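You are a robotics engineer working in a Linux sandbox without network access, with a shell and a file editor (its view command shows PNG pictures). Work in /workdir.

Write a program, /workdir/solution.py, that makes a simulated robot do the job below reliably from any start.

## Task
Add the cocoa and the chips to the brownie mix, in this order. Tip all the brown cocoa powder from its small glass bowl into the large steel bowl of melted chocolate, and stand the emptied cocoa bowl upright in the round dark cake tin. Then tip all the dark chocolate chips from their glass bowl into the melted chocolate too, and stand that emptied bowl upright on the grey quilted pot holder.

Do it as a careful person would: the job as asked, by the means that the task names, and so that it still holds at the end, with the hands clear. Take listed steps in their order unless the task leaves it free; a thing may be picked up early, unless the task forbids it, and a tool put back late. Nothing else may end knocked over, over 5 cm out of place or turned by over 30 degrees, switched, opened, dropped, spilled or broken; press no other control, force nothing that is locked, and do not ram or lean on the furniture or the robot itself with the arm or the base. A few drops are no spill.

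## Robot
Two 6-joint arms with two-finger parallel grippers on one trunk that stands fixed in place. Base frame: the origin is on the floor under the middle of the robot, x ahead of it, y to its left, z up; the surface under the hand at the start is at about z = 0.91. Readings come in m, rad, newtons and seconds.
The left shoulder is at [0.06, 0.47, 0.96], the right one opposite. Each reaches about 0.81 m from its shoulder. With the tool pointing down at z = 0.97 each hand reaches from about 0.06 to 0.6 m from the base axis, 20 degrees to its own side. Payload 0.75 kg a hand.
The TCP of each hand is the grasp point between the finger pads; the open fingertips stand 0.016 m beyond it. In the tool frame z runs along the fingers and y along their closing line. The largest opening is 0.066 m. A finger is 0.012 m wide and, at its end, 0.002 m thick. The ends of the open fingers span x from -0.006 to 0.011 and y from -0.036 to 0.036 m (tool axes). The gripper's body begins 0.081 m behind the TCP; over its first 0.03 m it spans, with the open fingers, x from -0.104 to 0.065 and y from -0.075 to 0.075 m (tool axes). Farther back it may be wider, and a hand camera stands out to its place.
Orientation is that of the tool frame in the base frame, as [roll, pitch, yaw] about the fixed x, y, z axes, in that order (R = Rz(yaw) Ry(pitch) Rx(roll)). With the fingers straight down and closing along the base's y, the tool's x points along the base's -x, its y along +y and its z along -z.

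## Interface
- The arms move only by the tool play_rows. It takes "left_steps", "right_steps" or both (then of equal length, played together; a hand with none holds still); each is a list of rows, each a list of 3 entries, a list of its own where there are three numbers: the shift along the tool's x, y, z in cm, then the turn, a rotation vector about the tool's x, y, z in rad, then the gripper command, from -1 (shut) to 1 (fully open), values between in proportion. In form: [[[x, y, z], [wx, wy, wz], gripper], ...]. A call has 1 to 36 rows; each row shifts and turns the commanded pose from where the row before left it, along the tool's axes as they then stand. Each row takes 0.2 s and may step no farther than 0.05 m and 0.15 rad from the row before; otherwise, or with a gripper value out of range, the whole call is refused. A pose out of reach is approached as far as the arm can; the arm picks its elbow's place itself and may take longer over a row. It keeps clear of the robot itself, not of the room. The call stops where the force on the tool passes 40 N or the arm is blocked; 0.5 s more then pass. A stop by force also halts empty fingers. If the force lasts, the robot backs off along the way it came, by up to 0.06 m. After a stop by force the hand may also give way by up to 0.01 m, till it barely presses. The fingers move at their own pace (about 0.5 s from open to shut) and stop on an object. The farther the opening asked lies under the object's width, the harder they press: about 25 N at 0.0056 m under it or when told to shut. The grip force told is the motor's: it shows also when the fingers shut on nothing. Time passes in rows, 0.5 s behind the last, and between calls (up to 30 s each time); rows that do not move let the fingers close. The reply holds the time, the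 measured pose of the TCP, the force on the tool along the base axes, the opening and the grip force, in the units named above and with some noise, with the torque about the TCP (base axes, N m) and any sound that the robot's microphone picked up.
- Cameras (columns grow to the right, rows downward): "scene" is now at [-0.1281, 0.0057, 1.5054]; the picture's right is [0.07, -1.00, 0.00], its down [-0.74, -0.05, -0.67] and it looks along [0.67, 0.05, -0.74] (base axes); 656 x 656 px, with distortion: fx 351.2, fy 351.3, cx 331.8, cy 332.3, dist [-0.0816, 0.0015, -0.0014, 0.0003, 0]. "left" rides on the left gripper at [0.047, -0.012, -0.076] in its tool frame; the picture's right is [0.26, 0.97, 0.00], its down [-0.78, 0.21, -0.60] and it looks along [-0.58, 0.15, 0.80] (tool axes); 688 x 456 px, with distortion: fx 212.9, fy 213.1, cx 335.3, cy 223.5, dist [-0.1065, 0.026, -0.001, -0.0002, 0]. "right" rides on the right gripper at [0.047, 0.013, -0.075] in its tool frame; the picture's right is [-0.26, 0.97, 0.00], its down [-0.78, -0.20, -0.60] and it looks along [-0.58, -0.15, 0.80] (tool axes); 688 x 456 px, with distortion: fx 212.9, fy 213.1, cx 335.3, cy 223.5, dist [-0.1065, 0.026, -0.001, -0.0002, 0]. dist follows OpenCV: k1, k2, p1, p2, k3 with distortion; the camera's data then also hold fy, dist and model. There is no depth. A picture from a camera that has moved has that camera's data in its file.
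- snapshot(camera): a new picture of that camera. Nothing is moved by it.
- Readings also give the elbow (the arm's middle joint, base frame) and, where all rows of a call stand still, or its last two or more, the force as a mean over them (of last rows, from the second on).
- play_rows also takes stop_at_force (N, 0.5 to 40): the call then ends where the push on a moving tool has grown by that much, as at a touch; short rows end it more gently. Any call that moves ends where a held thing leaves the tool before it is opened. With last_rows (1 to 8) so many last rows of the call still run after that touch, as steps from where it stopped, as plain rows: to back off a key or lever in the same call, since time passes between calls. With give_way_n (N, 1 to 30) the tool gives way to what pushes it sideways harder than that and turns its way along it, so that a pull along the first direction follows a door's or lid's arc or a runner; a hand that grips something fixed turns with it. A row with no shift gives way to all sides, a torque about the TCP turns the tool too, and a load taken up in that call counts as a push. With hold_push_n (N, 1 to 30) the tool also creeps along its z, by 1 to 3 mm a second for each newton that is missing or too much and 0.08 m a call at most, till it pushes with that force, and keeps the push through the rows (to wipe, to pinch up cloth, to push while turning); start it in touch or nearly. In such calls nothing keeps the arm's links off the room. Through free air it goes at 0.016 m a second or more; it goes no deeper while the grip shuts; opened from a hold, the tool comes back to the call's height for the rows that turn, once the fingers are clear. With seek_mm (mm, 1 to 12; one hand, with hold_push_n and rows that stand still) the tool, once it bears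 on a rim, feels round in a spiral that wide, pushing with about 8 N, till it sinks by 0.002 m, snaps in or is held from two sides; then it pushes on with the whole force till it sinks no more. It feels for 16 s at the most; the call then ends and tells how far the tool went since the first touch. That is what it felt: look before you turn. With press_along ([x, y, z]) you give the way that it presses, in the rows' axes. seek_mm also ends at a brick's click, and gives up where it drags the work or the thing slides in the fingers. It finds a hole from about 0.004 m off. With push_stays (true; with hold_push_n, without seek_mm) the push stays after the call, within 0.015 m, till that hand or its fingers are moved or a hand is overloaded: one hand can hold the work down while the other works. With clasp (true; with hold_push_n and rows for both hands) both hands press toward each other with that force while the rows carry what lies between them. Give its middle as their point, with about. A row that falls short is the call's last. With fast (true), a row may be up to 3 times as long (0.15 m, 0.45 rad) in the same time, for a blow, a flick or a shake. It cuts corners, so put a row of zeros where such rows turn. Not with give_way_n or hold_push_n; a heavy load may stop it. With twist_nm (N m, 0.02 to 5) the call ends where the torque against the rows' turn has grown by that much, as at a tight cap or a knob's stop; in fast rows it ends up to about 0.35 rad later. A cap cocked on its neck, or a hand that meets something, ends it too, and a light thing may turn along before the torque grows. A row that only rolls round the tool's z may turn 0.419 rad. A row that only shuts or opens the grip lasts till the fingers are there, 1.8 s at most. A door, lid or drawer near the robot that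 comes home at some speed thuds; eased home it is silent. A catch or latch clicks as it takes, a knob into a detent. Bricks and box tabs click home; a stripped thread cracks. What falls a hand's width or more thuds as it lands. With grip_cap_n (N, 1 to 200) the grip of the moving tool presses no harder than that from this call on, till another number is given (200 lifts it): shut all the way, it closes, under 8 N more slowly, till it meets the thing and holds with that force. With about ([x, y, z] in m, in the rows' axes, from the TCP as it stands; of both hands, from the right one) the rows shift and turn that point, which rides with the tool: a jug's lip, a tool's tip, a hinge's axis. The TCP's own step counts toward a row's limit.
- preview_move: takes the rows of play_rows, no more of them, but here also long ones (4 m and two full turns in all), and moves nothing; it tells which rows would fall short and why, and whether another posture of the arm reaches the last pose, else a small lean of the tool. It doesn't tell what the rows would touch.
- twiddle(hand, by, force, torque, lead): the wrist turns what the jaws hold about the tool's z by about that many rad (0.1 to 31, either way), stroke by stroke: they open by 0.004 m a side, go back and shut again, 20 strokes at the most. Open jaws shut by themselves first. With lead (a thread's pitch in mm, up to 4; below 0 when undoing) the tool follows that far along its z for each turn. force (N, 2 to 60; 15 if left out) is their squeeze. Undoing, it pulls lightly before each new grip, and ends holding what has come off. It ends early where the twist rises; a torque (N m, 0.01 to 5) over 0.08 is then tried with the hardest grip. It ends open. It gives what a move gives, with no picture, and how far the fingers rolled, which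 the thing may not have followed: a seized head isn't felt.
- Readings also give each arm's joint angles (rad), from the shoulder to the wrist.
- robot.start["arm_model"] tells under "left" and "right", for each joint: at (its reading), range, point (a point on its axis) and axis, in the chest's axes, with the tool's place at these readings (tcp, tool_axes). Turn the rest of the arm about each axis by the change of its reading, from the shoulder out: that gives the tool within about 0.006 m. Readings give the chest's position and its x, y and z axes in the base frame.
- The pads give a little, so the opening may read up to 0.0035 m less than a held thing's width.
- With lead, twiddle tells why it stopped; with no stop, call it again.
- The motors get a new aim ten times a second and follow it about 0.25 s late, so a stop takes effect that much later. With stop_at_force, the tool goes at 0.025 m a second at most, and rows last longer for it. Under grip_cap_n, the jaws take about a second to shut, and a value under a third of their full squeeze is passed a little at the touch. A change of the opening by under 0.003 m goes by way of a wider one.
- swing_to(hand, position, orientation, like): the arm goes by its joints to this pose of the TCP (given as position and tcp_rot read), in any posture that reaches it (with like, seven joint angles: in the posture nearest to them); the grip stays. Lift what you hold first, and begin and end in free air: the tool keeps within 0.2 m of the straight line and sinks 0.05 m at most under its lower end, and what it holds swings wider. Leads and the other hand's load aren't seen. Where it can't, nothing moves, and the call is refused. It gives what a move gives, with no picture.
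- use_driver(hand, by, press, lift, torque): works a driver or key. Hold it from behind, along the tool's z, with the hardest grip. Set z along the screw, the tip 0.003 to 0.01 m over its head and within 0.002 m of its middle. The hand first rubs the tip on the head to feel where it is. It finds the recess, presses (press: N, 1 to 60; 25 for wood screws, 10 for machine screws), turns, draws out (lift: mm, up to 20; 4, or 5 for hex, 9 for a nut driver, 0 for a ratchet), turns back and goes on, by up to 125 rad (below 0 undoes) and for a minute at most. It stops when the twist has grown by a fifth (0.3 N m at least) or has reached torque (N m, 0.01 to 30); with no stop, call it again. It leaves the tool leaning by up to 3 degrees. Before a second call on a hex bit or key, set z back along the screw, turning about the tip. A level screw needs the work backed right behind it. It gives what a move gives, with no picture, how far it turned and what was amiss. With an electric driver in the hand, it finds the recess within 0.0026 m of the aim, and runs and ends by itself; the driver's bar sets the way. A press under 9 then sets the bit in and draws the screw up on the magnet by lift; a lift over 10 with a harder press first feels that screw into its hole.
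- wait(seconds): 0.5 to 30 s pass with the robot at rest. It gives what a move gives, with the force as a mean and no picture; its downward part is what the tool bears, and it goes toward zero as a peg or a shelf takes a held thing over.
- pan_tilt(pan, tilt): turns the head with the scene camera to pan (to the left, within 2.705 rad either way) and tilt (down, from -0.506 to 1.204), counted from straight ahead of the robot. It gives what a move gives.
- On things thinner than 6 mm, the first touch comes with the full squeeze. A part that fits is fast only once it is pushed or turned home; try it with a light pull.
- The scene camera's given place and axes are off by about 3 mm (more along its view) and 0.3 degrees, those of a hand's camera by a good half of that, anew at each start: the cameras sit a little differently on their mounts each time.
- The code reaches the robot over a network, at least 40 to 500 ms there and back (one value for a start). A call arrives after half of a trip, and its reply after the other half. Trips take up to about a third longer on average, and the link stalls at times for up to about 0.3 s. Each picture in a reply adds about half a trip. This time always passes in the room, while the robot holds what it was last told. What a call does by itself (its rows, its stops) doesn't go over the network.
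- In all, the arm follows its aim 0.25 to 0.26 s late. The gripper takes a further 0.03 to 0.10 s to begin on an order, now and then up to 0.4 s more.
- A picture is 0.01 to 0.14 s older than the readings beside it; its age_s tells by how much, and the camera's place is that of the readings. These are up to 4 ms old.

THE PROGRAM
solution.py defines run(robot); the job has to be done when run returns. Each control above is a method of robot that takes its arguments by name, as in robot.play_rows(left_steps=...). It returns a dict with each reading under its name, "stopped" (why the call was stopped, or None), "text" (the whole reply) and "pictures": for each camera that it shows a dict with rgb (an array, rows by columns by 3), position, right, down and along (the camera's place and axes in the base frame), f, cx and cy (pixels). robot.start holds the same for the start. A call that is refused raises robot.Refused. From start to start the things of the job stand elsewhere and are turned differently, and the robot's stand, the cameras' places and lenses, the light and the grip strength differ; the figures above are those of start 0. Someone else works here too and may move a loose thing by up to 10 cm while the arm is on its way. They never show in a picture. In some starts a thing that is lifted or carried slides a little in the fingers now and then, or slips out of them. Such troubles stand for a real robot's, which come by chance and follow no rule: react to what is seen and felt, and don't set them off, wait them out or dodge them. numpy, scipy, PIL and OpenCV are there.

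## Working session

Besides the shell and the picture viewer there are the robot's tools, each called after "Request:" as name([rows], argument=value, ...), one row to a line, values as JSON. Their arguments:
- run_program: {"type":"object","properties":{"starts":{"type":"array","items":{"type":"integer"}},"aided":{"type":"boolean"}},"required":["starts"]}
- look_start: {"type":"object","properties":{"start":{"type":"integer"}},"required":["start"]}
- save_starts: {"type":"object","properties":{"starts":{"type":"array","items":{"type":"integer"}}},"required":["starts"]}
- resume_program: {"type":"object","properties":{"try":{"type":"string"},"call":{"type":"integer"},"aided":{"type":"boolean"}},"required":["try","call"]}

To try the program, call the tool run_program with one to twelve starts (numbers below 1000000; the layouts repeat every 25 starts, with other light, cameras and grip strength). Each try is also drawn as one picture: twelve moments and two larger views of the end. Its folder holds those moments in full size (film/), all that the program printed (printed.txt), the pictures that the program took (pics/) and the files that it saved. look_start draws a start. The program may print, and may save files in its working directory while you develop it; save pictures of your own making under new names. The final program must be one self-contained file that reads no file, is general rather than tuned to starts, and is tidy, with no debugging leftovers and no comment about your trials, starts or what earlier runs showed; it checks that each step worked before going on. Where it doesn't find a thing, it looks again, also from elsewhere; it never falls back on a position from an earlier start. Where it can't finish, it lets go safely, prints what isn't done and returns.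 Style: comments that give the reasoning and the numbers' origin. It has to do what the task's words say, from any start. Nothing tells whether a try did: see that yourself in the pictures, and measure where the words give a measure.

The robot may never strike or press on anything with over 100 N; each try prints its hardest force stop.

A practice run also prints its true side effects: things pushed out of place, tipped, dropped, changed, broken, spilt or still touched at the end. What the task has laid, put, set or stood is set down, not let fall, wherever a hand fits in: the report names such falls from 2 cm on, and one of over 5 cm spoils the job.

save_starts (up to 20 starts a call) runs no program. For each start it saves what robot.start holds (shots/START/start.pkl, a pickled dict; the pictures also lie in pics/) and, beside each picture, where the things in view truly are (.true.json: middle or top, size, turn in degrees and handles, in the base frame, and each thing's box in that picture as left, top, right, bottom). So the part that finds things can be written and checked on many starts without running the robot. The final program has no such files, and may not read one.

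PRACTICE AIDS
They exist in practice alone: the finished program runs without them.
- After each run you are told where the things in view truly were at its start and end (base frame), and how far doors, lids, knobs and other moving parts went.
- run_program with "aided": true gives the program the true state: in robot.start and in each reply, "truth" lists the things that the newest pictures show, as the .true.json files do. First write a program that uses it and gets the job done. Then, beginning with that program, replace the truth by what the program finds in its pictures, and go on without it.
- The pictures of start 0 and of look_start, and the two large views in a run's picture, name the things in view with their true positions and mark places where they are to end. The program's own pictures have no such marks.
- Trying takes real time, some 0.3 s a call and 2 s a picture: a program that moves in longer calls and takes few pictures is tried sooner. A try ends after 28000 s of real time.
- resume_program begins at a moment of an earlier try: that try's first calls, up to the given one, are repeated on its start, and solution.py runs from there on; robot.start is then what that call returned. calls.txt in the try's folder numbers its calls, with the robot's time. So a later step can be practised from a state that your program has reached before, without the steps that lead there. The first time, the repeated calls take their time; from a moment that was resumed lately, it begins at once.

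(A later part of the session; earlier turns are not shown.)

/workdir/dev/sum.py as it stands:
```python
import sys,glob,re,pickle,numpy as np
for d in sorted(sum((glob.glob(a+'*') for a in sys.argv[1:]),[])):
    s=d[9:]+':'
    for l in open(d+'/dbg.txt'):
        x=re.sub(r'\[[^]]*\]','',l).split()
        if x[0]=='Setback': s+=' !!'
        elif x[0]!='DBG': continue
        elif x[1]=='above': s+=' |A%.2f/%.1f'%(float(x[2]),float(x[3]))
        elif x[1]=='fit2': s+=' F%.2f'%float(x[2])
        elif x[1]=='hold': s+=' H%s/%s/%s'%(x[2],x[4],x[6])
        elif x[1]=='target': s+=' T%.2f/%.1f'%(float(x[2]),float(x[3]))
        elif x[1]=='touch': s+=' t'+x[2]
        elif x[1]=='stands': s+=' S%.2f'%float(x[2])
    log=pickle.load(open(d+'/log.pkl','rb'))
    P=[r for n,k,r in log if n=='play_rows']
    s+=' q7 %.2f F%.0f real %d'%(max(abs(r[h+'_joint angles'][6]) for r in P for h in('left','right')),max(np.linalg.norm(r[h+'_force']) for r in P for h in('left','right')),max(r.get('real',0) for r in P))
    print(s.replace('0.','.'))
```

Request:
run_program(starts=[63,64,65,66,67,68,69,77,78], aided=true)

```text
start 63: the program ran to its end; ended at 133 s after 63 calls; force stops 0; side effects: none; picture: runs/029_start63/film.png
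truly, at the start (base frame, m): small glass bowl of cocoa middle [0.35, -0.278, 0.938], turned 51.0 degrees; large steel mixing bowl middle [0.49, 0.0, 0.963], turned -90.0 degrees; cake tin top [0.58, -0.26, 0.914], turned -90.0 degrees; glass bowl of chocolate chips middle [0.357, 0.301, 0.943], turned -48.0 degrees; pot holder middle [0.58, 0.27, 0.916], turned -90.0 degrees; cake tin middle [0.58, -0.26, 0.947], turned -90.0 degrees
truly, at the end (base frame, m): small glass bowl of cocoa middle [0.584, -0.273, 0.942], turned 19.0 degrees; large steel mixing bowl middle [0.49, 0.0, 0.963], turned -90.0 degrees; cake tin top [0.576, -0.263, 0.914], turned -91.0 degrees; glass bowl of chocolate chips middle [0.56, 0.276, 0.953], turned -27.0 degrees; pot holder middle [0.58, 0.27, 0.916], turned -90.0 degrees; cake tin middle [0.576, -0.263, 0.947], turned -91.0 degrees
truly, parts that move: top right bench unit drawer slides from 0 (shut) to 475 (open) mm: 0 at the start, 0 to 0 on the way, 0 at the end; top left bench unit drawer slides from 0 (shut) to 475 (open) mm: 0 at the start, 0 to 0 on the way, 0 at the end

start 64: the program ran to its end; ended at 126 s after 64 calls; force stops 0; side effects: none; picture: runs/029_start64/film.png
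truly, at the start (base frame, m): small glass bowl of cocoa middle [0.343, -0.319, 0.938], turned 3.0 degrees; large steel mixing bowl middle [0.49, -0.05, 0.963], turned -90.0 degrees; cake tin top [0.58, -0.31, 0.914], turned -90.0 degrees; glass bowl of chocolate chips middle [0.367, 0.212, 0.943], turned 116.0 degrees; pot holder middle [0.58, 0.22, 0.916], turned -90.0 degrees; cake tin middle [0.58, -0.31, 0.947], turned -90.0 degrees; kitchen scale tare button middle [0.594, 0.695, 0.929], slid to -0.0 (shut 0.0, open 0.002); top left bench unit drawer middle [0.517, 0.565, 0.779], slid to 0.0 (shut 0.0, open 0.475)
truly, at the end (base frame, m): small glass bowl of cocoa middle [0.591, -0.312, 0.942], turned -42.0 degrees; large steel mixing bowl middle [0.49, -0.05, 0.963], turned -90.0 degrees; cake tin top [0.58, -0.31, 0.914], turned -90.0 degrees; glass bowl of chocolate chips middle [0.574, 0.226, 0.953], turned 135.0 degrees; pot holder middle [0.58, 0.22, 0.916], turned -90.0 degrees; cake tin middle [0.58, -0.31, 0.947], turned -90.0 degrees; kitchen scale tare button middle [0.594, 0.695, 0.929], slid to -0.0 (shut 0.0, open 0.002); top left bench unit drawer middle [0.517, 0.565, 0.779], slid to 0.0 (shut 0.0, open 0.475)
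truly, parts that move: kitchen scale tare button slides from 0 (shut) to 2 (open) mm: -0 at the start, -0 to -0 on the way, -0 at the end; top left bench unit drawer slides from 0 (shut) to 475 (open) mm: 0 at the start, 0 to 0 on the way, 0 at the end; top right bench unit drawer slides from 0 (shut) to 475 (open) mm: 0 at the start, 0 to 0 on the way, 0 at the end

start 65: the program ran to its end; ended at 117 s after 63 calls; force stops 0; side effects: none; picture: runs/029_start65/film.png
truly, at the start (base frame, m): small glass bowl of cocoa middle [0.315, -0.292, 0.938], turned 102.0 degrees; large steel mixing bowl middle [0.44, 0.0, 0.963], turned -90.0 degrees; cake tin top [0.53, -0.26, 0.914], turned -90.0 degrees; glass bowl of chocolate chips middle [0.323, 0.297, 0.943], turned -145.0 degrees; pot holder middle [0.552, 0.27, 0.916], turned -99.0 degrees; cake tin middle [0.53, -0.26, 0.947], turned -90.0 degrees; large glass bowl of sugar middle [0.655, 0.52, 0.963], turned -90.0 degrees; kitchen scale tare button middle [0.544, 0.745, 0.929], slid to -0.0 (shut 0.0, open 0.002); top left bench unit drawer middle [0.467, 0.615, 0.779], slid to 0.0 (shut 0.0, open 0.475); top right bench unit drawer middle [0.467, -0.615, 0.779], slid to 0.0 (shut 0.0, open 0.475)
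truly, at the end (base frame, m): small glass bowl of cocoa middle [0.541, -0.253, 0.942], turned 83.0 degrees; large steel mixing bowl middle [0.44, 0.0, 0.963], turned -90.0 degrees; glass bowl of chocolate chips middle [0.528, 0.28, 0.953], turned -125.0 degrees; pot holder middle [0.552, 0.27, 0.916], turned -99.0 degrees; cake tin middle [0.53, -0.26, 0.947], turned -90.0 degrees; large glass bowl of sugar middle [0.655, 0.52, 0.963], turned -90.0 degrees; top left bench unit drawer middle [0.467, 0.615, 0.779], slid to 0.0 (shut 0.0, open 0.475); top right bench unit drawer middle [0.467, -0.615, 0.779], slid to 0.0 (shut 0.0, open 0.475)
truly, parts that move: kitchen scale tare button slides from 0 (shut) to 2 (open) mm: -0 at the start, -0 to -0 on the way, -0 at the end; top left bench unit drawer slides from 0 (shut) to 475 (open) mm: 0 at the start, 0 to 0 on the way, 0 at the end; top right bench unit drawer slides from 0 (shut) to 475 (open) mm: 0 at the start, 0 to 0 on the way, 0 at the end

start 66: the program ran to its end; ended at 132 s after 63 calls; force stops 0; side effects: none; picture: runs/029_start66/film.png
truly, at the start (base frame, m): small glass bowl of cocoa middle [0.303, -0.241, 0.938], turned -179.0 degrees; large steel mixing bowl middle [0.44, 0.0, 0.963], turned -90.0 degrees; cake tin top [0.53, -0.26, 0.914], turned -90.0 degrees; glass bowl of chocolate chips middle [0.308, 0.328, 0.943], turned 165.0 degrees; pot holder middle [0.53, 0.27, 0.916], turned -90.0 degrees; cake tin middle [0.53, -0.26, 0.947], turned -90.0 degrees; large glass bowl of sugar middle [0.655, 0.52, 0.963], turned -90.0 degrees; top right bench unit drawer middle [0.467, -0.615, 0.779], slid to 0.0 (shut 0.0, open 0.475); top left bench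 unit drawer middle [0.467, 0.615, 0.779], slid to 0.0 (shut 0.0, open 0.475)
truly, at the end (base frame, m): small glass bowl of cocoa middle [0.537, -0.245, 0.942], turned 163.0 degrees; large steel mixing bowl middle [0.44, 0.0, 0.963], turned -90.0 degrees; glass bowl of chocolate chips middle [0.515, 0.29, 0.953], turned -160.0 degrees; pot holder middle [0.53, 0.27, 0.916], turned -90.0 degrees; cake tin middle [0.53, -0.26, 0.947], turned -90.0 degrees; large glass bowl of sugar middle [0.655, 0.52, 0.963], turned -90.0 degrees; top left bench unit drawer middle [0.467, 0.615, 0.779], slid to 0.0 (shut 0.0, open 0.475); top right bench unit drawer middle [0.467, -0.615, 0.779], slid to 0.0 (shut 0.0, open 0.475)
truly, parts that move: top right bench unit drawer slides from 0 (shut) to 475 (open) mm: 0 at the start, 0 to 0 on the way, 0 at the end; top left bench unit drawer slides from 0 (shut) to 475 (open) mm: 0 at the start, 0 to 0 on the way, 0 at the end; right bench cupboard door turns from 0 (shut) to 108 (open) degrees: 0 at the start, 0 to 0 on the way, 0 at the end; second left bench unit drawer slides from 0 (shut) to 475 (open) mm: 0 at the start, 0 to 0 on the way, 0 at the end

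start 67: the program ran to its end; ended at 126 s after 63 calls; force stops 0; side effects: none; picture: runs/029_start67/film.png
truly, at the start (base frame, m): small glass bowl of cocoa middle [0.346, -0.233, 0.938], turned 3.0 degrees; large steel mixing bowl middle [0.49, 0.0, 0.963], turned -90.0 degrees; cake tin top [0.58, -0.26, 0.914], turned -90.0 degrees; glass bowl of chocolate chips middle [0.358, 0.327, 0.943], turned -41.0 degrees; pot holder middle [0.58, 0.27, 0.916], turned -90.0 degrees; cake tin middle [0.58, -0.26, 0.947], turned -90.0 degrees
truly, at the end (base frame, m): small glass bowl of cocoa middle [0.602, -0.247, 0.942], turned -21.0 degrees; large steel mixing bowl middle [0.49, 0.0, 0.963], turned -90.0 degrees; cake tin top [0.58, -0.26, 0.914], turned -90.0 degrees; glass bowl of chocolate chips middle [0.563, 0.288, 0.953], turned -5.0 degrees; pot holder middle [0.58, 0.27, 0.916], turned -90.0 degrees; cake tin middle [0.58, -0.26, 0.947], turned -90.0 degrees
truly, parts that move: top right bench unit drawer slides from 0 (shut) to 475 (open) mm: 0 at the start, 0 to 0 on the way, 0 at the end; right bench cupboard door turns from 0 (shut) to 108 (open) degrees: 0 at the start, 0 to 0 on the way, 0 at the end; top left bench unit drawer slides from 0 (shut) to 475 (open) mm: 0 at the start, 0 to 0 on the way, 0 at the end; second left bench unit drawer slides from 0 (shut) to 475 (open) mm: 0 at the start, 0 to 0 on the way, 0 at the end

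start 68: the program ran to its end; ended at 139 s after 63 calls; force stops 0; side effects: none; picture: runs/029_start68/film.png
truly, at the start (base frame, m): small glass bowl of cocoa middle [0.374, -0.333, 0.938], turned -5.0 degrees; large steel mixing bowl middle [0.508, 0.006, 0.963], turned -177.0 degrees; cake tin top [0.572, -0.275, 0.914], turned -1.0 degrees; glass bowl of chocolate chips middle [0.337, 0.322, 0.943], turned -87.0 degrees; pot holder middle [0.58, 0.27, 0.916], turned -90.0 degrees; cake tin middle [0.572, -0.275, 0.947], turned -1.0 degrees
truly, at the end (base frame, m): small glass bowl of cocoa middle [0.582, -0.257, 0.942], turned -30.0 degrees; large steel mixing bowl middle [0.508, 0.006, 0.963], turned -177.0 degrees; glass bowl of chocolate chips middle [0.569, 0.311, 0.952], turned -48.0 degrees; pot holder middle [0.58, 0.27, 0.916], turned -90.0 degrees; cake tin middle [0.572, -0.275, 0.947], turned -1.0 degrees
truly, parts that move: top right bench unit drawer slides from 0 (shut) to 475 (open) mm: 0 at the start, 0 to 0 on the way, 0 at the end; second right bench unit drawer slides from 0 (shut) to 475 (open) mm: 0 at the start, 0 to 0 on the way, 0 at the end; top left bench unit drawer slides from 0 (shut) to 475 (open) mm: 0 at the start, 0 to 0 on the way, 0 at the end; second left bench unit drawer slides from 0 (shut) to 475 (open) mm: 0 at the start, 0 to 0 on the way, 0 at the end

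start 69: the program ran to its end; ended at 131 s after 63 calls; force stops 0; side effects: none; picture: runs/029_start69/film.png
truly, at the start (base frame, m): small glass bowl of cocoa middle [0.382, -0.295, 0.938], turned 109.0 degrees; large steel mixing bowl middle [0.54, 0.0, 0.963], turned -90.0 degrees; cake tin top [0.63, -0.26, 0.914], turned -90.0 degrees; glass bowl of chocolate chips middle [0.404, 0.293, 0.943], turned 49.0 degrees; pot holder middle [0.63, 0.27, 0.916], turned -90.0 degrees
truly, at the end (base frame, m): small glass bowl of cocoa middle [0.634, -0.277, 0.942], turned 68.0 degrees; large steel mixing bowl middle [0.54, 0.0, 0.963], turned -90.0 degrees; cake tin top [0.625, -0.264, 0.914], turned -91.0 degrees; glass bowl of chocolate chips middle [0.616, 0.293, 0.953], turned 85.0 degrees; pot holder middle [0.63, 0.27, 0.916], turned -90.0 degrees; cake tin middle [0.625, -0.264, 0.947], turned -91.0 degrees
truly, parts that move: top right bench unit drawer slides from 0 (shut) to 475 (open) mm: 0 at the start, 0 to 0 on the way, 0 at the end; top left bench unit drawer slides from 0 (shut) to 475 (open) mm: 0 at the start, 0 to 0 on the way, 0 at the end

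start 77: the program ran to its end; ended at 135 s after 63 calls; force stops 0; side effects: none; picture: runs/029_start77/film.png
truly, at the start (base frame, m): small glass bowl of cocoa middle [0.309, -0.288, 0.938], turned 11.0 degrees; large steel mixing bowl middle [0.44, -0.05, 0.963], turned -90.0 degrees; cake tin top [0.53, -0.31, 0.914], turned -90.0 degrees; glass bowl of chocolate chips middle [0.316, 0.214, 0.943], turned 35.0 degrees; pot holder middle [0.537, 0.218, 0.916], turned -85.0 degrees; cake tin middle [0.53, -0.31, 0.947], turned -90.0 degrees; kitchen scale tare button middle [0.544, 0.695, 0.929], slid to -0.0 (shut 0.0, open 0.002); large glass bowl of sugar middle [0.655, 0.47, 0.963], turned -90.0 degrees; top left bench unit drawer middle [0.467, 0.565, 0.779], slid to 0.0 (shut 0.0, open 0.475)
truly, at the end (base frame, m): small glass bowl of cocoa middle [0.544, -0.31, 0.942], turned -25.0 degrees; large steel mixing bowl middle [0.44, -0.05, 0.963], turned -90.0 degrees; cake tin top [0.53, -0.31, 0.914], turned -90.0 degrees; glass bowl of chocolate chips middle [0.513, 0.232, 0.953], turned 52.0 degrees; pot holder middle [0.537, 0.218, 0.916], turned -85.0 degrees; cake tin middle [0.53, -0.31, 0.947], turned -90.0 degrees; kitchen scale tare button middle [0.544, 0.695, 0.929], slid to -0.0 (shut 0.0, open 0.002); large glass bowl of sugar middle [0.655, 0.47, 0.963], turned -90.0 degrees; top left bench unit drawer middle [0.467, 0.565, 0.779], slid to 0.0 (shut 0.0, open 0.475)
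truly, parts that move: kitchen scale tare button slides from 0 (shut) to 2 (open) mm: -0 at the start, -0 to -0 on the way, -0 at the end; top left bench unit drawer slides from 0 (shut) to 475 (open) mm: 0 at the start, 0 to 0 on the way, 0 at the end; top right bench unit drawer slides from 0 (shut) to 475 (open) mm: 0 at the start, 0 to 0 on the way, 0 at the end; right bench cupboard door turns from 0 (shut) to 108 (open) degrees: 0 at the start, 0 to 0 on the way, 0 at the end

start 78: the program ran to its end; ended at 121 s after 65 calls; force stops 0; side effects: none; picture: runs/029_start78/film.png
truly, at the start (base frame, m): small glass bowl of cocoa middle [0.279, -0.292, 0.938], turned -16.0 degrees; large steel mixing bowl middle [0.44, 0.0, 0.963], turned -90.0 degrees; cake tin top [0.53, -0.26, 0.914], turned -90.0 degrees; glass bowl of chocolate chips middle [0.308, 0.292, 0.943], turned -165.0 degrees; pot holder middle [0.53, 0.27, 0.916], turned -90.0 degrees; cake tin middle [0.53, -0.26, 0.947], turned -90.0 degrees; large glass bowl of sugar middle [0.655, 0.52, 0.963], turned -90.0 degrees; top right bench unit drawer middle [0.467, -0.615, 0.779], slid to 0.0 (shut 0.0, open 0.475); top left bench unit drawer middle [0.467, 0.615, 0.779], slid to 0.0 (shut 0.0, open 0.475)
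truly, at the end (base frame, m): small glass bowl of cocoa middle [0.536, -0.242, 0.942], turned -35.0 degrees; large steel mixing bowl middle [0.44, 0.0, 0.963], turned -90.0 degrees; glass bowl of chocolate chips middle [0.527, 0.288, 0.953], turned -130.0 degrees; pot holder middle [0.53, 0.27, 0.916], turned -90.0 degrees; cake tin middle [0.53, -0.26, 0.947], turned -90.0 degrees; large glass bowl of sugar middle [0.655, 0.52, 0.963], turned -90.0 degrees; top right bench unit drawer middle [0.467, -0.615, 0.779], slid to 0.0 (shut 0.0, open 0.475); top left bench unit drawer middle [0.467, 0.615, 0.779], slid to 0.0 (shut 0.0, open 0.475)
truly, parts that move: top right bench unit drawer slides from 0 (shut) to 475 (open) mm: 0 at the start, 0 to 0 on the way, 0 at the end; top left bench unit drawer slides from 0 (shut) to 475 (open) mm: 0 at the start, 0 to 0 on the way, 0 at the end
```

```bash
cd /workdir; ls; ls dev; wc -l dev/p[0-9]_*.py; python dev/sum.py runs/029 2>&1 | tail -30
```

```text
dev
pics
runs
shots
solution.py
start0
view
cam.py
e1.py
e2.py
inject.py
kin.py
lib0.py
load.py
mk_inject.py
mk_rows.py
mkr.sh
model.txt
mont.py
old_p2_028.txt
old_p4_027.txt
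p1_head.py
p2_vision.py
p3_arm.py
p4_job.py
p9_log.py
pour0.py
r_left.py
r_pour.py
r_pour2.py
show.py
sum.py
t1.py
t10.py
t11.py
t12.py
t13.py
t2.py
t20.py
t21.py
t22.py
t23.py
t24.py
t25.py
t26.py
t27.py
t28.py
t29.py
t3.py
t30.py
t31.py
t32.py
t33.py
t34.py
t35.py
t36.py
t37.py
t38.py
t39.py
t4.py
t40.py
t41.py
t5.py
t6.py
t7.py
t8.py
t9.py
x_pick.py
  102 dev/p1_head.py
  176 dev/p2_vision.py
  129 dev/p3_arm.py
  446 dev/p4_job.py
   30 dev/p9_log.py
  883 total
start63: |A.69/1.0 F.61 H.41/3/13 H.42/2/15 T.42/.9 t-8 t-10 S.66 |A.57/.5 F.53 H.44/-1/24 H.5/-4/28 T.47/.9 t-1 t-1 S.63 q7 2.06 F30 real 193
start64: |A.59/1.0 F.58 H.47/2/15 H.42/1/15 T.36/.9 t2 t0 S.62 |A.61/.4 F.59 H.5/-2/25 H.46/6/17 T.43/.9 t12 t4 S.57 q7 2.29 F31 real 149
start65: |A.71/1.0 F.55 H.39/2/14 H.46/9/8 T.38/.9 t1 t1 S.56 |A.59/.3 F.52 H.45/5/18 H.47/1/22 T.42/.9 t5 t5 S.57 q7 2.01 F31 real 180
start66: |A.78/1.0 F.56 H.36/4/12 H.49/-4/20 T.43/.8 t-6 t-6 S.51 |A.59/.5 F.46 H.39/-4/28 H.49/-1/24 T.50/.9 t-5 t-5 S.66 q7 2.44 F31 real 194
start67: |A.78/1.0 F.55 H.36/0/17 H.43/4/13 T.41/.8 t0 t0 S.60 |A.58/.6 F.50 H.42/-2/25 H.46/-5/28 T.54/.9 t-1 t-2 S.68 q7 2.40 F26 real 189
start68: |A.76/1.0 F.42 H.46/-2/18 H.46/2/14 T.44/.8 t-2 t-2 S.52 |A.50/.4 F.51 H.49/0/23 H.45/7/16 T.37/.9 t-1 t-3 S.67 q7 2.27 F24 real 194
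start69: |A.63/1.0 F.52 H.4/-1/17 H.43/2/14 T.33/.8 t-8 t-8 S.66 |A.59/.9 F.49 H.47/3/21 H.36/7/16 T.66/1.0 t1 t0 S.68 q7 2.21 F29 real 214
start77: |A.67/1.0 F.54 H.35/9/7 H.4/14/3 T.40/.8 t2 t3 S.58 |A.58/.8 F.56 H.5/-1/25 H.44/-4/27 T.51/.9 t4 t2 S.64 q7 2.01 F28 real 153
start78: |A.75/1.0 F.54 H.38/8/8 H.39/28/-11 T.45/.8 t-5 t-7 S.53 |A.58/.5 F.52 H.46/-1/24 H.47/10/14 T.42/.9 t10 t3 t4 S.70 q7 2.05 F31 real 176
```

```bash
cd /workdir; cat dev/p0_*.py dev/p1_*.py dev/p2_*.py
```

```text
"""Tip the cocoa, then the chips, into the steel bowl and put the emptied glass bowls away.

Both glass bowls are wider than the gripper opens, so each is pinched by its rim.
The head camera finds the things by outline and colour, and finds each of them again
just before it is used, because someone may have moved it. The hand camera measures
the rim relative to the fingers, which takes the error of the arm's readings out of
the grasp. Lengths are in metres, and poses are 4 x 4 matrices in the base frame. A
bowl's frame lies in the middle of its rim, with z out of the mouth and x towards the
pinched spot.
"""
from contextlib import suppress
from dataclasses import dataclass, replace

import cv2
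import numpy as np
from scipy.spatial.transform import Rotation

X, Y, Z = np.eye(3)
COUNTER_Z = 0.91                    # given with the task


@dataclass(frozen=True)
class Thing:
    """Measured size and looks of a thing; colours are those of View.colours."""
    name: str
    radius: float                   # of its upper edge; half the side of a square
    corner: float                   # radius of that edge's corners: all of it, if round
    height: float
    patch_radius: float             # a disc about its axis that shows its colour
    patch_height: float
    colour: tuple
    tolerance: tuple                # about three times the colour's spread

    def has_colour(self, colours):
        return (np.abs(colours - self.colour) < self.tolerance).all(axis=-1)


COCOA = Thing("cocoa bowl", 0.056, 0.056, 0.056, 0.028, 0.020,
              (-0.66, 0.23, 0.14), (0.50, 0.13, 0.13))
CHIPS = Thing("chips bowl", 0.0695, 0.0695, 0.066, 0.038, 0.020,
              (-1.25, 0.0, 0.26), (0.70, 0.11, 0.15))
STEEL = Thing("steel bowl", 0.150, 0.150, 0.106, 0.080, 0.050,
              (-1.00, 0.10, 0.22), (0.50, 0.17, 0.20))
TIN = Thing("cake tin", 0.103, 0.103, 0.075, 0.090, 0.075,
            (-0.97, -0.11, 0.26), (0.65, 0.07, 0.14))
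HOLDER = Thing("pot holder", 0.090, 0.030, 0.012, 0.075, 0.010,
               (-0.30, -0.14, 0.33), (0.35, 0.07, 0.10))

RIM_TUBE = 0.002                    # half the thickness of the glass
WALL_LEAN = np.radians(15)          # of both glass bowls' walls, just under the rim


class Setback(Exception):
    """A step went wrong in a way that a fresh look and another go may mend."""


class Trouble(Exception):
    """A step did not work and the job cannot go on."""


# ---------------------------------------------------------------- geometry

def unit(v):
    return v / np.linalg.norm(v, axis=-1, keepdims=True)


def heading(angle):
    """Level unit vector(s) at that angle from x."""
    return np.stack([np.cos(angle), np.sin(angle), np.zeros_like(angle, float)], axis=-1)


def bearing(v):
    return np.arctan2(v[1], v[0])


def turn(rotvec):
    return Rotation.from_rotvec(rotvec).as_matrix()


def pose(rotation, position):
    result = np.eye(4)
    result[:3, :3], result[:3, 3] = rotation, position
    return result


def shifted(frame, by):
    return pose(frame[:3, :3], frame[:3, 3] + by)


def backed(tool, by):
    """The tool drawn back along its fingers."""
    return shifted(tool, -by * tool[:3, 2])


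def transform(frame, points):
    return points @ frame[:3, :3].T + frame[:3, 3]


def angle_between(a, b):
    return np.arccos(np.clip(unit(a) @ unit(b), -1, 1))


# ---------------------------------------------------------------- seeing

CELL = 0.002                        # of the top views: about a pixel of the head camera
COUNTER_AREA = ((0.10, 0.95), (-0.80, 0.80))    # all that the arms reach, and a margin


def blur(image, sigma):
    return cv2.GaussianBlur(image, (0, 0), sigma)


def correlate(image, kernel):
    return cv2.filter2D(image.astype(np.float32), -1, kernel.astype(np.float32),
                        borderType=cv2.BORDER_CONSTANT)


def area_about(centre, half):
    return [(c - half, c + half) for c in centre[:2]]


def grid(area, z):
    x, y = np.meshgrid(*(np.arange(*span, CELL) for span in area), indexing="ij")
    return np.stack([x, y, np.full_like(x, z)], axis=-1)


def edge_distance(radius, corner, yaw=0.0):
    """Kernel with each cell's signed distance from a rounded square (or a circle)."""
    cells = int(radius * (1 if corner == radius else 1.35) / CELL) + 5
    u, v = np.mgrid[-cells:cells + 1, -cells:cells + 1] * CELL
    c, s = np.cos(yaw), np.sin(yaw)
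    a, b = np.abs(c * u + s * v) - radius + corner, np.abs(c * v - s * u) - radius + corner
    return np.hypot(np.maximum(a, 0), np.maximum(b, 0)) - corner


class View:
    """One picture, with the geometry of its camera."""

    def __init__(self, picture, on_hand=False):
        self.camera = picture
        self.position = np.asarray(picture["position"], float)
        self.axes = np.array([picture[key] for key in ("right", "down", "along")], float)
        # Logarithms turn exposure and colour cast into offsets; the 8 tames dark grain.
        self.log_rgb = np.log(picture["rgb"].astype(np.float32) + 8)
        self.unhidden = np.ones(self.log_rgb.shape[:2], np.float32)
        if on_hand:     # the fingers, as dark as the cake tin, fill the lower middle
            rows, columns = self.unhidden.shape
            self.unhidden[int(0.45 * rows):, columns // 5:-columns // 5] = 0

    def project(self, points):
        """Pixels of points; those behind or far beside the lens fall outside the picture."""
        cam = self.camera
        local = (points - self.position) @ self.axes.T
        depth = np.maximum(local[..., 2], 0.3 * np.linalg.norm(local[..., :2], axis=-1) + 1e-6)
        x, y = local[..., 0] / depth, local[..., 1] / depth
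        k1, k2, p1, p2, k3 = cam["dist"]
        r2 = x * x + y * y
        gain = 1 + r2 * (k1 + r2 * (k2 + r2 * k3))
        u = x * gain + 2 * p1 * x * y + p2 * (r2 + 2 * x * x)
        v = y * gain + p1 * (r2 + 2 * y * y) + 2 * p2 * x * y
        return np.stack([cam["cx"] + cam["f"] * u, cam["cy"] + cam["fy"] * v], axis=-1)

    def sample(self, image, points):
        """The image's values at a 2-D array of points; zero outside the picture."""
        return cv2.remap(image, self.project(points).astype(np.float32), None, cv2.INTER_LINEAR)

    def colours(self, points):
        """Brightness, redness and blueness of each pixel, relative to the wooden counter.

        The wood is the yellowest third of what shows at these points. Colours measured
        against it hardly change with the light or the camera.
        """
        seen = self.sample(self.log_rgb, points).reshape(-1, 3)
        yellow = np.exp(seen[:, 1]) - np.exp(seen[:, 2])
        if yellow.max() > 0:
            seen = seen[yellow >= np.percentile(yellow[yellow > 0], 70)]
        red, green, blue = cv2.split(self.log_rgb - np.median(seen, axis=0))
        return cv2.merge([green, red - green, blue - green])

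    def match(self, thing, area):
        """Best place for the thing on the counter, and the shares of outline and colour seen.

        The picture is laid on the level plane of the thing's upper edge, where that edge
        has its true shape and size. An edge counts by its direction, not by its contrast,
        so glass is found like steel, and a hidden part only costs its share.
        """
        colours = self.colours(grid(area, COUNTER_Z))
        places = grid(area, COUNTER_Z + thing.height - RIM_TUBE)
        top = blur(self.sample(colours, places), 0.7) * np.float32([1, 2, 2])
        shown = cv2.erode(self.sample(self.unhidden, places), np.ones((7, 7)))
        du, dv = np.gradient(top, axis=(0, 1)) * shown[..., None]
        uu, uv, vv = (blur((a * b).sum(axis=2), 0.8) for a, b in ((du, du), (du, dv), (dv, dv)))
        strength = uu + vv + 0.04 ** 2          # the wood's grain stays under 0.04 a cell
        outline = np.full(strength.shape, -1.0)
        for yaw in [0] if thing.corner == thing.radius else np.radians(np.arange(0, 90, 3)):
            distance = edge_distance(thing.radius, thing.corner, yaw) + RIM_TUBE
            weight = np.exp(-0.5 * (distance / CELL) ** 2)
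            weight /= weight.sum()
            twice = 2 * np.arctan2(*np.gradient(distance)[::-1])
            outline = np.maximum(outline, correlate((uu - vv) / strength, weight * np.cos(twice))
                                 + correlate(2 * uv / strength, weight * np.sin(twice)))

        level = grid(area, COUNTER_Z + thing.patch_height)
        alike = thing.has_colour(blur(self.sample(colours, level), 1.5))
        disc = edge_distance(thing.patch_radius, thing.patch_radius) < 0
        colour = correlate(alike * self.sample(self.unhidden, level), disc / disc.sum())
        best = np.unravel_index(np.argmax(outline * (0.2 + colour)), outline.shape)
        return np.append(places[best][:2], COUNTER_Z), outline[best], colour[best]

    def remains(self, bowl, frame):
        """Share of a held bowl's floor that has the colour of its contents."""
        colours = blur(self.colours(grid(area_about(frame[:3, 3], 0.26), COUNTER_Z)), 1.5)
        # 30 mm square, set off by 6 mm from the side where the inner finger hides the floor.
        floor = transform(frame, grid(area_about(-0.006 * X, 0.015), 0.009 - bowl.height))
        # Thin fringes of the dark rim have the chips' colour too; a chip is 13 pixels wide.
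        alike = cv2.erode(bowl.has_colour(colours).astype(np.float32), np.ones((5, 5)))
        return self.sample(alike, floor).mean()

    def rim_scores(self, bowl, centres, rotations, pixels):
        """For many poses of a glass bowl: how well the picture shows its rim there.

        The rim shows as a dark line, whose sharp edge is the one towards the air. Where the
        wall is seen from inside, it may glint as a bright line instead. Plain steps, such as
        the edges of the fingers or the contents, do not count.
        """
        spokes = heading(np.linspace(0, 2 * np.pi, 96, endpoint=False))
        outward = spokes @ rotations.transpose(0, 2, 1)
        mouth = rotations[:, None, :, 2]
        points = centres[:, None] + (bowl.radius - RIM_TUBE) * outward
        rays = points - self.position
        wall = outward * np.cos(WALL_LEAN) - mouth * np.sin(WALL_LEAN)
        from_inside = (wall * rays).sum(axis=-1) > 0
        to_air = unit(np.cross(rays, np.cross(mouth, outward)))
        to_air *= np.where(from_inside, 1, -1)[..., None]
        step = pixels * np.linalg.norm(rays, axis=-1, keepdims=True) / self.camera["f"]
        image = blur(self.log_rgb[..., 1], 0.6 * pixels)
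        # Means over four neighbouring spokes even out the speckle of the chips.
        air, edge, middle, beyond = (
            self.sample(image, points + offset * to_air).reshape(len(points), -1, 4).mean(axis=2)
            for offset in (RIM_TUBE + step, RIM_TUBE - step, 0, -2 * RIM_TUBE - step))
        # Each contrast is divided by that of a line that is plain to the eye.
        dark = (np.minimum(air, beyond) - edge) / 0.35
        bright = (middle - np.maximum(air, beyond)) / 0.2 * from_inside[:, ::4]
        return np.tanh(np.maximum(dark, bright).clip(0)).mean(axis=1)


def fit_rim(bowl, sights, shift_spread, turn_spread, lean_spread=0.0, searches=1):
    """Pose of a glass bowl as the last sight shows it, and the share of its rim seen there.

    A sight is (view, guessed pose of the bowl, pose of the tool). All guesses get the same
    shift and the same turn about the TCP, with the given spreads in tool axes, and the same
    lean of the bowl itself. A cloud of these is narrowed round its best members while the
    pictures go from blurred to sharp. Straying from the guess costs a little, which settles
    what the pictures leave open. A search may settle on a wrong line; of several, the best
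    one counts.
    """
    random = np.random.default_rng(0)

    def search():
        cloud = random.normal(size=(4000, 8))
        for pixels in np.geomspace(3.5, 1.0, 20):
            cost = 0.003 * (cloud ** 2).sum(axis=1)
            leans = turn(cloud[:, 6:] * lean_spread @ [X, Y])
            for view, guess, tool in sights:
                axes, tcp = tool[:3, :3], tool[:3, 3]
                turns = turn(cloud[:, 3:6] * turn_spread @ axes.T)
                centres = tcp + turns @ (guess[:3, 3] - tcp) + cloud[:, :3] * shift_spread @ axes.T
                rotations = turns @ leans @ guess[:3, :3]
                scores = view.rim_scores(bowl, centres, rotations, pixels)
                cost -= scores
            order = np.argsort(cost)
            elite = cloud[order[:60]]
            cloud = random.multivariate_normal(elite.mean(axis=0), 1.5 * np.cov(elite.T), 600)
        best = order[0]
        return cost[best], pose(rotations[best], centres[best]), scores[best]

    return min((search() for _ in range(searches)), key=lambda found: found[0])[1:]
cat: 'dev/p0_*.py': No such file or directory
```

```bash
cd /workdir; cat dev/p3_*.py; cat dev/p9_*.py; cat dev/mk_inject.py; cat dev/inject.py
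```

```text
# ---------------------------------------------------------------- moving

FULL_OPENING = 0.066
TIPS = 0.016                        # the fingertips beyond the TCP
# Corners of the gripper's body (given with the task) and of the wrist behind it, in tool axes.
HAND_HULL = np.array([(x, y, z) for x in (-0.104, -0.02, 0.065) for y in (-0.075, 0, 0.075)
                      for z in (-0.081, -0.111)]
                     + [(x, y, -0.2) for x in (-0.03, 0.03) for y in (-0.03, 0.03)])


class Arm:
    """One arm, moved by poses of its tool in the base frame."""

    def __init__(self, robot, name):
        self.robot, self.name = robot, name
        self.side = 1 if name == "right" else -1        # the left arm mirrors the right
        self.reply = robot.start
        self.aim = self.tool
        # Parked where it starts, out of the head camera's way, but rolled by a quarter turn:
        # from there the shorter way round to any grasp lies within the wrist's range.
        self.home = self.aim @ pose(turn(-self.side * np.pi / 2 * Z), 0)
        self.opening = FULL_OPENING
        self.adrift = False                             # aim is only a guess since a stop
        self.pace = 1.0                                 # lowered after an unexpected stop
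        model = robot.start["arm_model"][name]
        shoulder, elbow, wrist = (np.array(model["point"][i]) for i in (1, 3, 5))
        self.shoulder = shoulder + robot.start["chest position"]
        self.hand_length = np.linalg.norm(model["tcp"] - wrist)
        # 32 mm short of straight, the elbow is bent by 37 degrees. With a straighter arm
        # its friction reads as nearly the 40 N that stop a call.
        self.reach = np.linalg.norm(elbow - shoulder) + np.linalg.norm(wrist - elbow) - 0.032
        self.lens = transform(np.linalg.inv(self.tool), robot.start["pictures"][name]["position"])

    def reading(self, key):
        return self.reply[f"{self.name}_{key}"]

    @property
    def tool(self):
        rotation = Rotation.from_euler("xyz", self.reading("tcp_rot"))
        return pose(rotation.as_matrix(), self.reading("position"))

    @property
    def holds_glass(self):
        """The glass reads 3 to 4 mm between the shut fingers."""
        return self.opening == 0 and self.reading("width") > 0.0012

    def look(self):
        return View(self.robot.snapshot(camera=self.name)["pictures"][self.name], on_hand=True)

    def wrist_from_shoulder(self, tool):
        return tool[:3, 3] - self.hand_length * tool[:3, 2] - self.shoulder

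    def shortfall(self, tool):
        """How far the pose must shift level towards the shoulder to be in reach."""
        x, y, z = self.wrist_from_shoulder(tool)
        return max(np.hypot(x, y) - np.sqrt(max(self.reach ** 2 - z ** 2, 0)), 0)

    def outward(self, tool):
        return heading(bearing(self.wrist_from_shoulder(tool)))

    def drawn_into_reach(self, tool, stretch=0.0):
        return shifted(tool, -max(self.shortfall(tool) - stretch, 0) * self.outward(tool))

    def excess_roll(self, tool):
        """How far a hand that points down is rolled past 150 of the wrist's 175 degrees."""
        return max(angle_between(tool[:3, 0], -self.outward(tool)) - np.radians(150), 0)

    def rows_through(self, poses, step):
        """Rows of at most step and just under the 0.15 rad that are allowed."""
        rows, last = [], self.aim
        grip = 2 * self.opening / FULL_OPENING - 1
        for goal in poses:
            shift = goal[:3, 3] - last[:3, 3]
            spin = Rotation.from_matrix(last[:3, :3].T @ goal[:3, :3]).as_rotvec()
            length = max(np.linalg.norm(shift) / step, np.linalg.norm(spin) / 0.145)
            count = 1 + int(length / self.pace)
            for i in range(count):
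                axes = last[:3, :3] @ turn(spin * i / count)
                rows.append([(100 * shift @ axes / count).tolist(), (spin / count).tolist(), grip])
            last = goal
        return rows

    def play(self, rows, **options):
        """Play rows; return why the arm stopped on the way, if it did."""
        try:
            self.reply = self.robot.play_rows(**{f"{self.name}_steps": rows}, **options)
        except self.robot.Refused as refusal:       # it may have been broken off half way
            self.reply = self.robot.wait(seconds=0.5)
            return str(refusal)
        if "out of reach" in self.reply["text"]:
            return "a pose was out of reach"
        return self.reply["stopped"]

    def try_move(self, *poses, step=0.035, **options):
        """Go through the poses; return why the arm stopped on the way, if it did."""
        rows = self.rows_through(poses, step)
        for first in range(0, len(rows), 36):
            if stopped := self.play(rows[first:first + 36], **options):
                self.aim, self.adrift = self.tool, True
                return stopped
        self.aim = poses[-1]
        return None

    def move(self, *poses, **options):
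        """A move that should meet nothing and lose nothing."""
        held = self.holds_glass
        stopped = self.try_move(*poses, **options)
        if held and not self.holds_glass:
            raise Setback("the bowl slipped out of the fingers")
        if stopped:
            self.pace = 0.6
            raise Setback(stopped)

    def anchor(self):
        """In free air: command the aim outright, since a stop leaves it off by the arm's sag."""
        if self.adrift:
            angles = Rotation.from_matrix(self.aim[:3, :3]).as_euler("xyz")
            with suppress(self.robot.Refused):
                self.reply = self.robot.swing_to(
                    hand=self.name, position=self.aim[:3, 3].tolist(), orientation=angles.tolist(),
                    like=self.reading("joint angles"))
                self.adrift = False

    def set_opening(self, opening):
        """Three still rows cover the fingers' delay and their half second of travel."""
        self.opening = opening
        self.try_move(*[self.aim] * 3)




# development wrapper: records every call
_run = run
_print = print
def print(*a):
    with open('dbg.txt', 'a') as f: _print(*a, file=f)
    if not str(a[0]).startswith('DBG'): _print(*a)
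def run(robot):
    import pickle, time
    np.set_printoptions(precision=3, suppress=True, linewidth=200)
    log = [('start', {}, robot.start)]
    class Proxy:
        start = robot.start
        Refused = robot.Refused
        def __getattr__(self, n):
            def f(**kw):
                t0 = time.time()
                try:
                    r = getattr(robot, n)(**kw)
                except robot.Refused as x:
                    print('REFUSED', len(log), n, round(time.time() - t0), x); raise
                r['real'] = round(time.time() - t0)
                log.append((n, kw, r))
                return r
            return f
    try:
        _run(Proxy())
    finally:
        pickle.dump(log, open('log.pkl', 'wb'))
import pickle,glob
def mk(M):
    modes=[([round(float(v),3) for v in pickle.load(open(f'shots/{s}/start.pkl','rb'))['pictures']['scene']['position']],m) for s,m in M.items()]
    open('solution.py','w').write(''.join(open(f).read() for f in sorted(glob.glob('dev/p[0-9]_*.py')))+f'MODES={modes!r}\n'+open('dev/inject.py').read())
# development only: falsifies the program's own perception to exercise its recovery paths
_run2 = run
def run(robot):
    key = [round(float(v), 3) for v in robot.start["pictures"]["scene"]["position"]]
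    mode = min(MODES, key=lambda m: np.abs(np.subtract(m[0], key)).sum())[1]
    print("mode", mode)
    spot = Kitchen.spot
    offs = dict(mode.get('off', {}))
    def spot2(self, *things, **kw):
        m = spot(self, *things, **kw)
        for t in things:
            if t.name in offs and t not in m:
                self.places[t] = self.places[t] + [*offs.pop(t.name), 0]
        if things == (STEEL,) and mode.pop('hide', 0): return [STEEL]
        if len(things) == 3 and mode.pop('pan', 0): return list(things)
        return m
    Kitchen.spot = spot2
    if mode.get('regrip'):
        sf = Errand.sits_firmly
        Errand.sits_firmly = lambda s, v: sf(s, v) and False
    if mode.get('remains'):
        rm = View.remains; seen = set()
        def rm2(s, b, f):
            r = rm(s, b, f) if b in seen else 1; seen.add(b); return r
        View.remains = rm2
    if mode.get('misplace'):
        sd = Errand.set_down
        def sd2(s, p, a, f):
            if s.bowl is CHIPS and 'misplace' in mode: p = p + [*mode.pop('misplace'), 0]
            sd(s, p, a, f)
        Errand.set_down = sd2
    if mode.get('trouble'):
        po = Errand.pour
        def po2(s):
            if s.bowl is CHIPS: s.tilt_through(READY_TILT); raise Trouble('test')
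            po(s)
        Errand.pour = po2
    if mode.get('miss'):
        global fit_rim
        fr = fit_rim; done = set()
        def fr2(b, sights, *a):
            r, sc = fr(b, sights, *a)
            if len(sights) == 2 and b not in done:
                done.add(b); r = shifted(r, 0.05 * r[:3, 0])
            return r, sc
        fit_rim = fr2
    _run2(robot)
```

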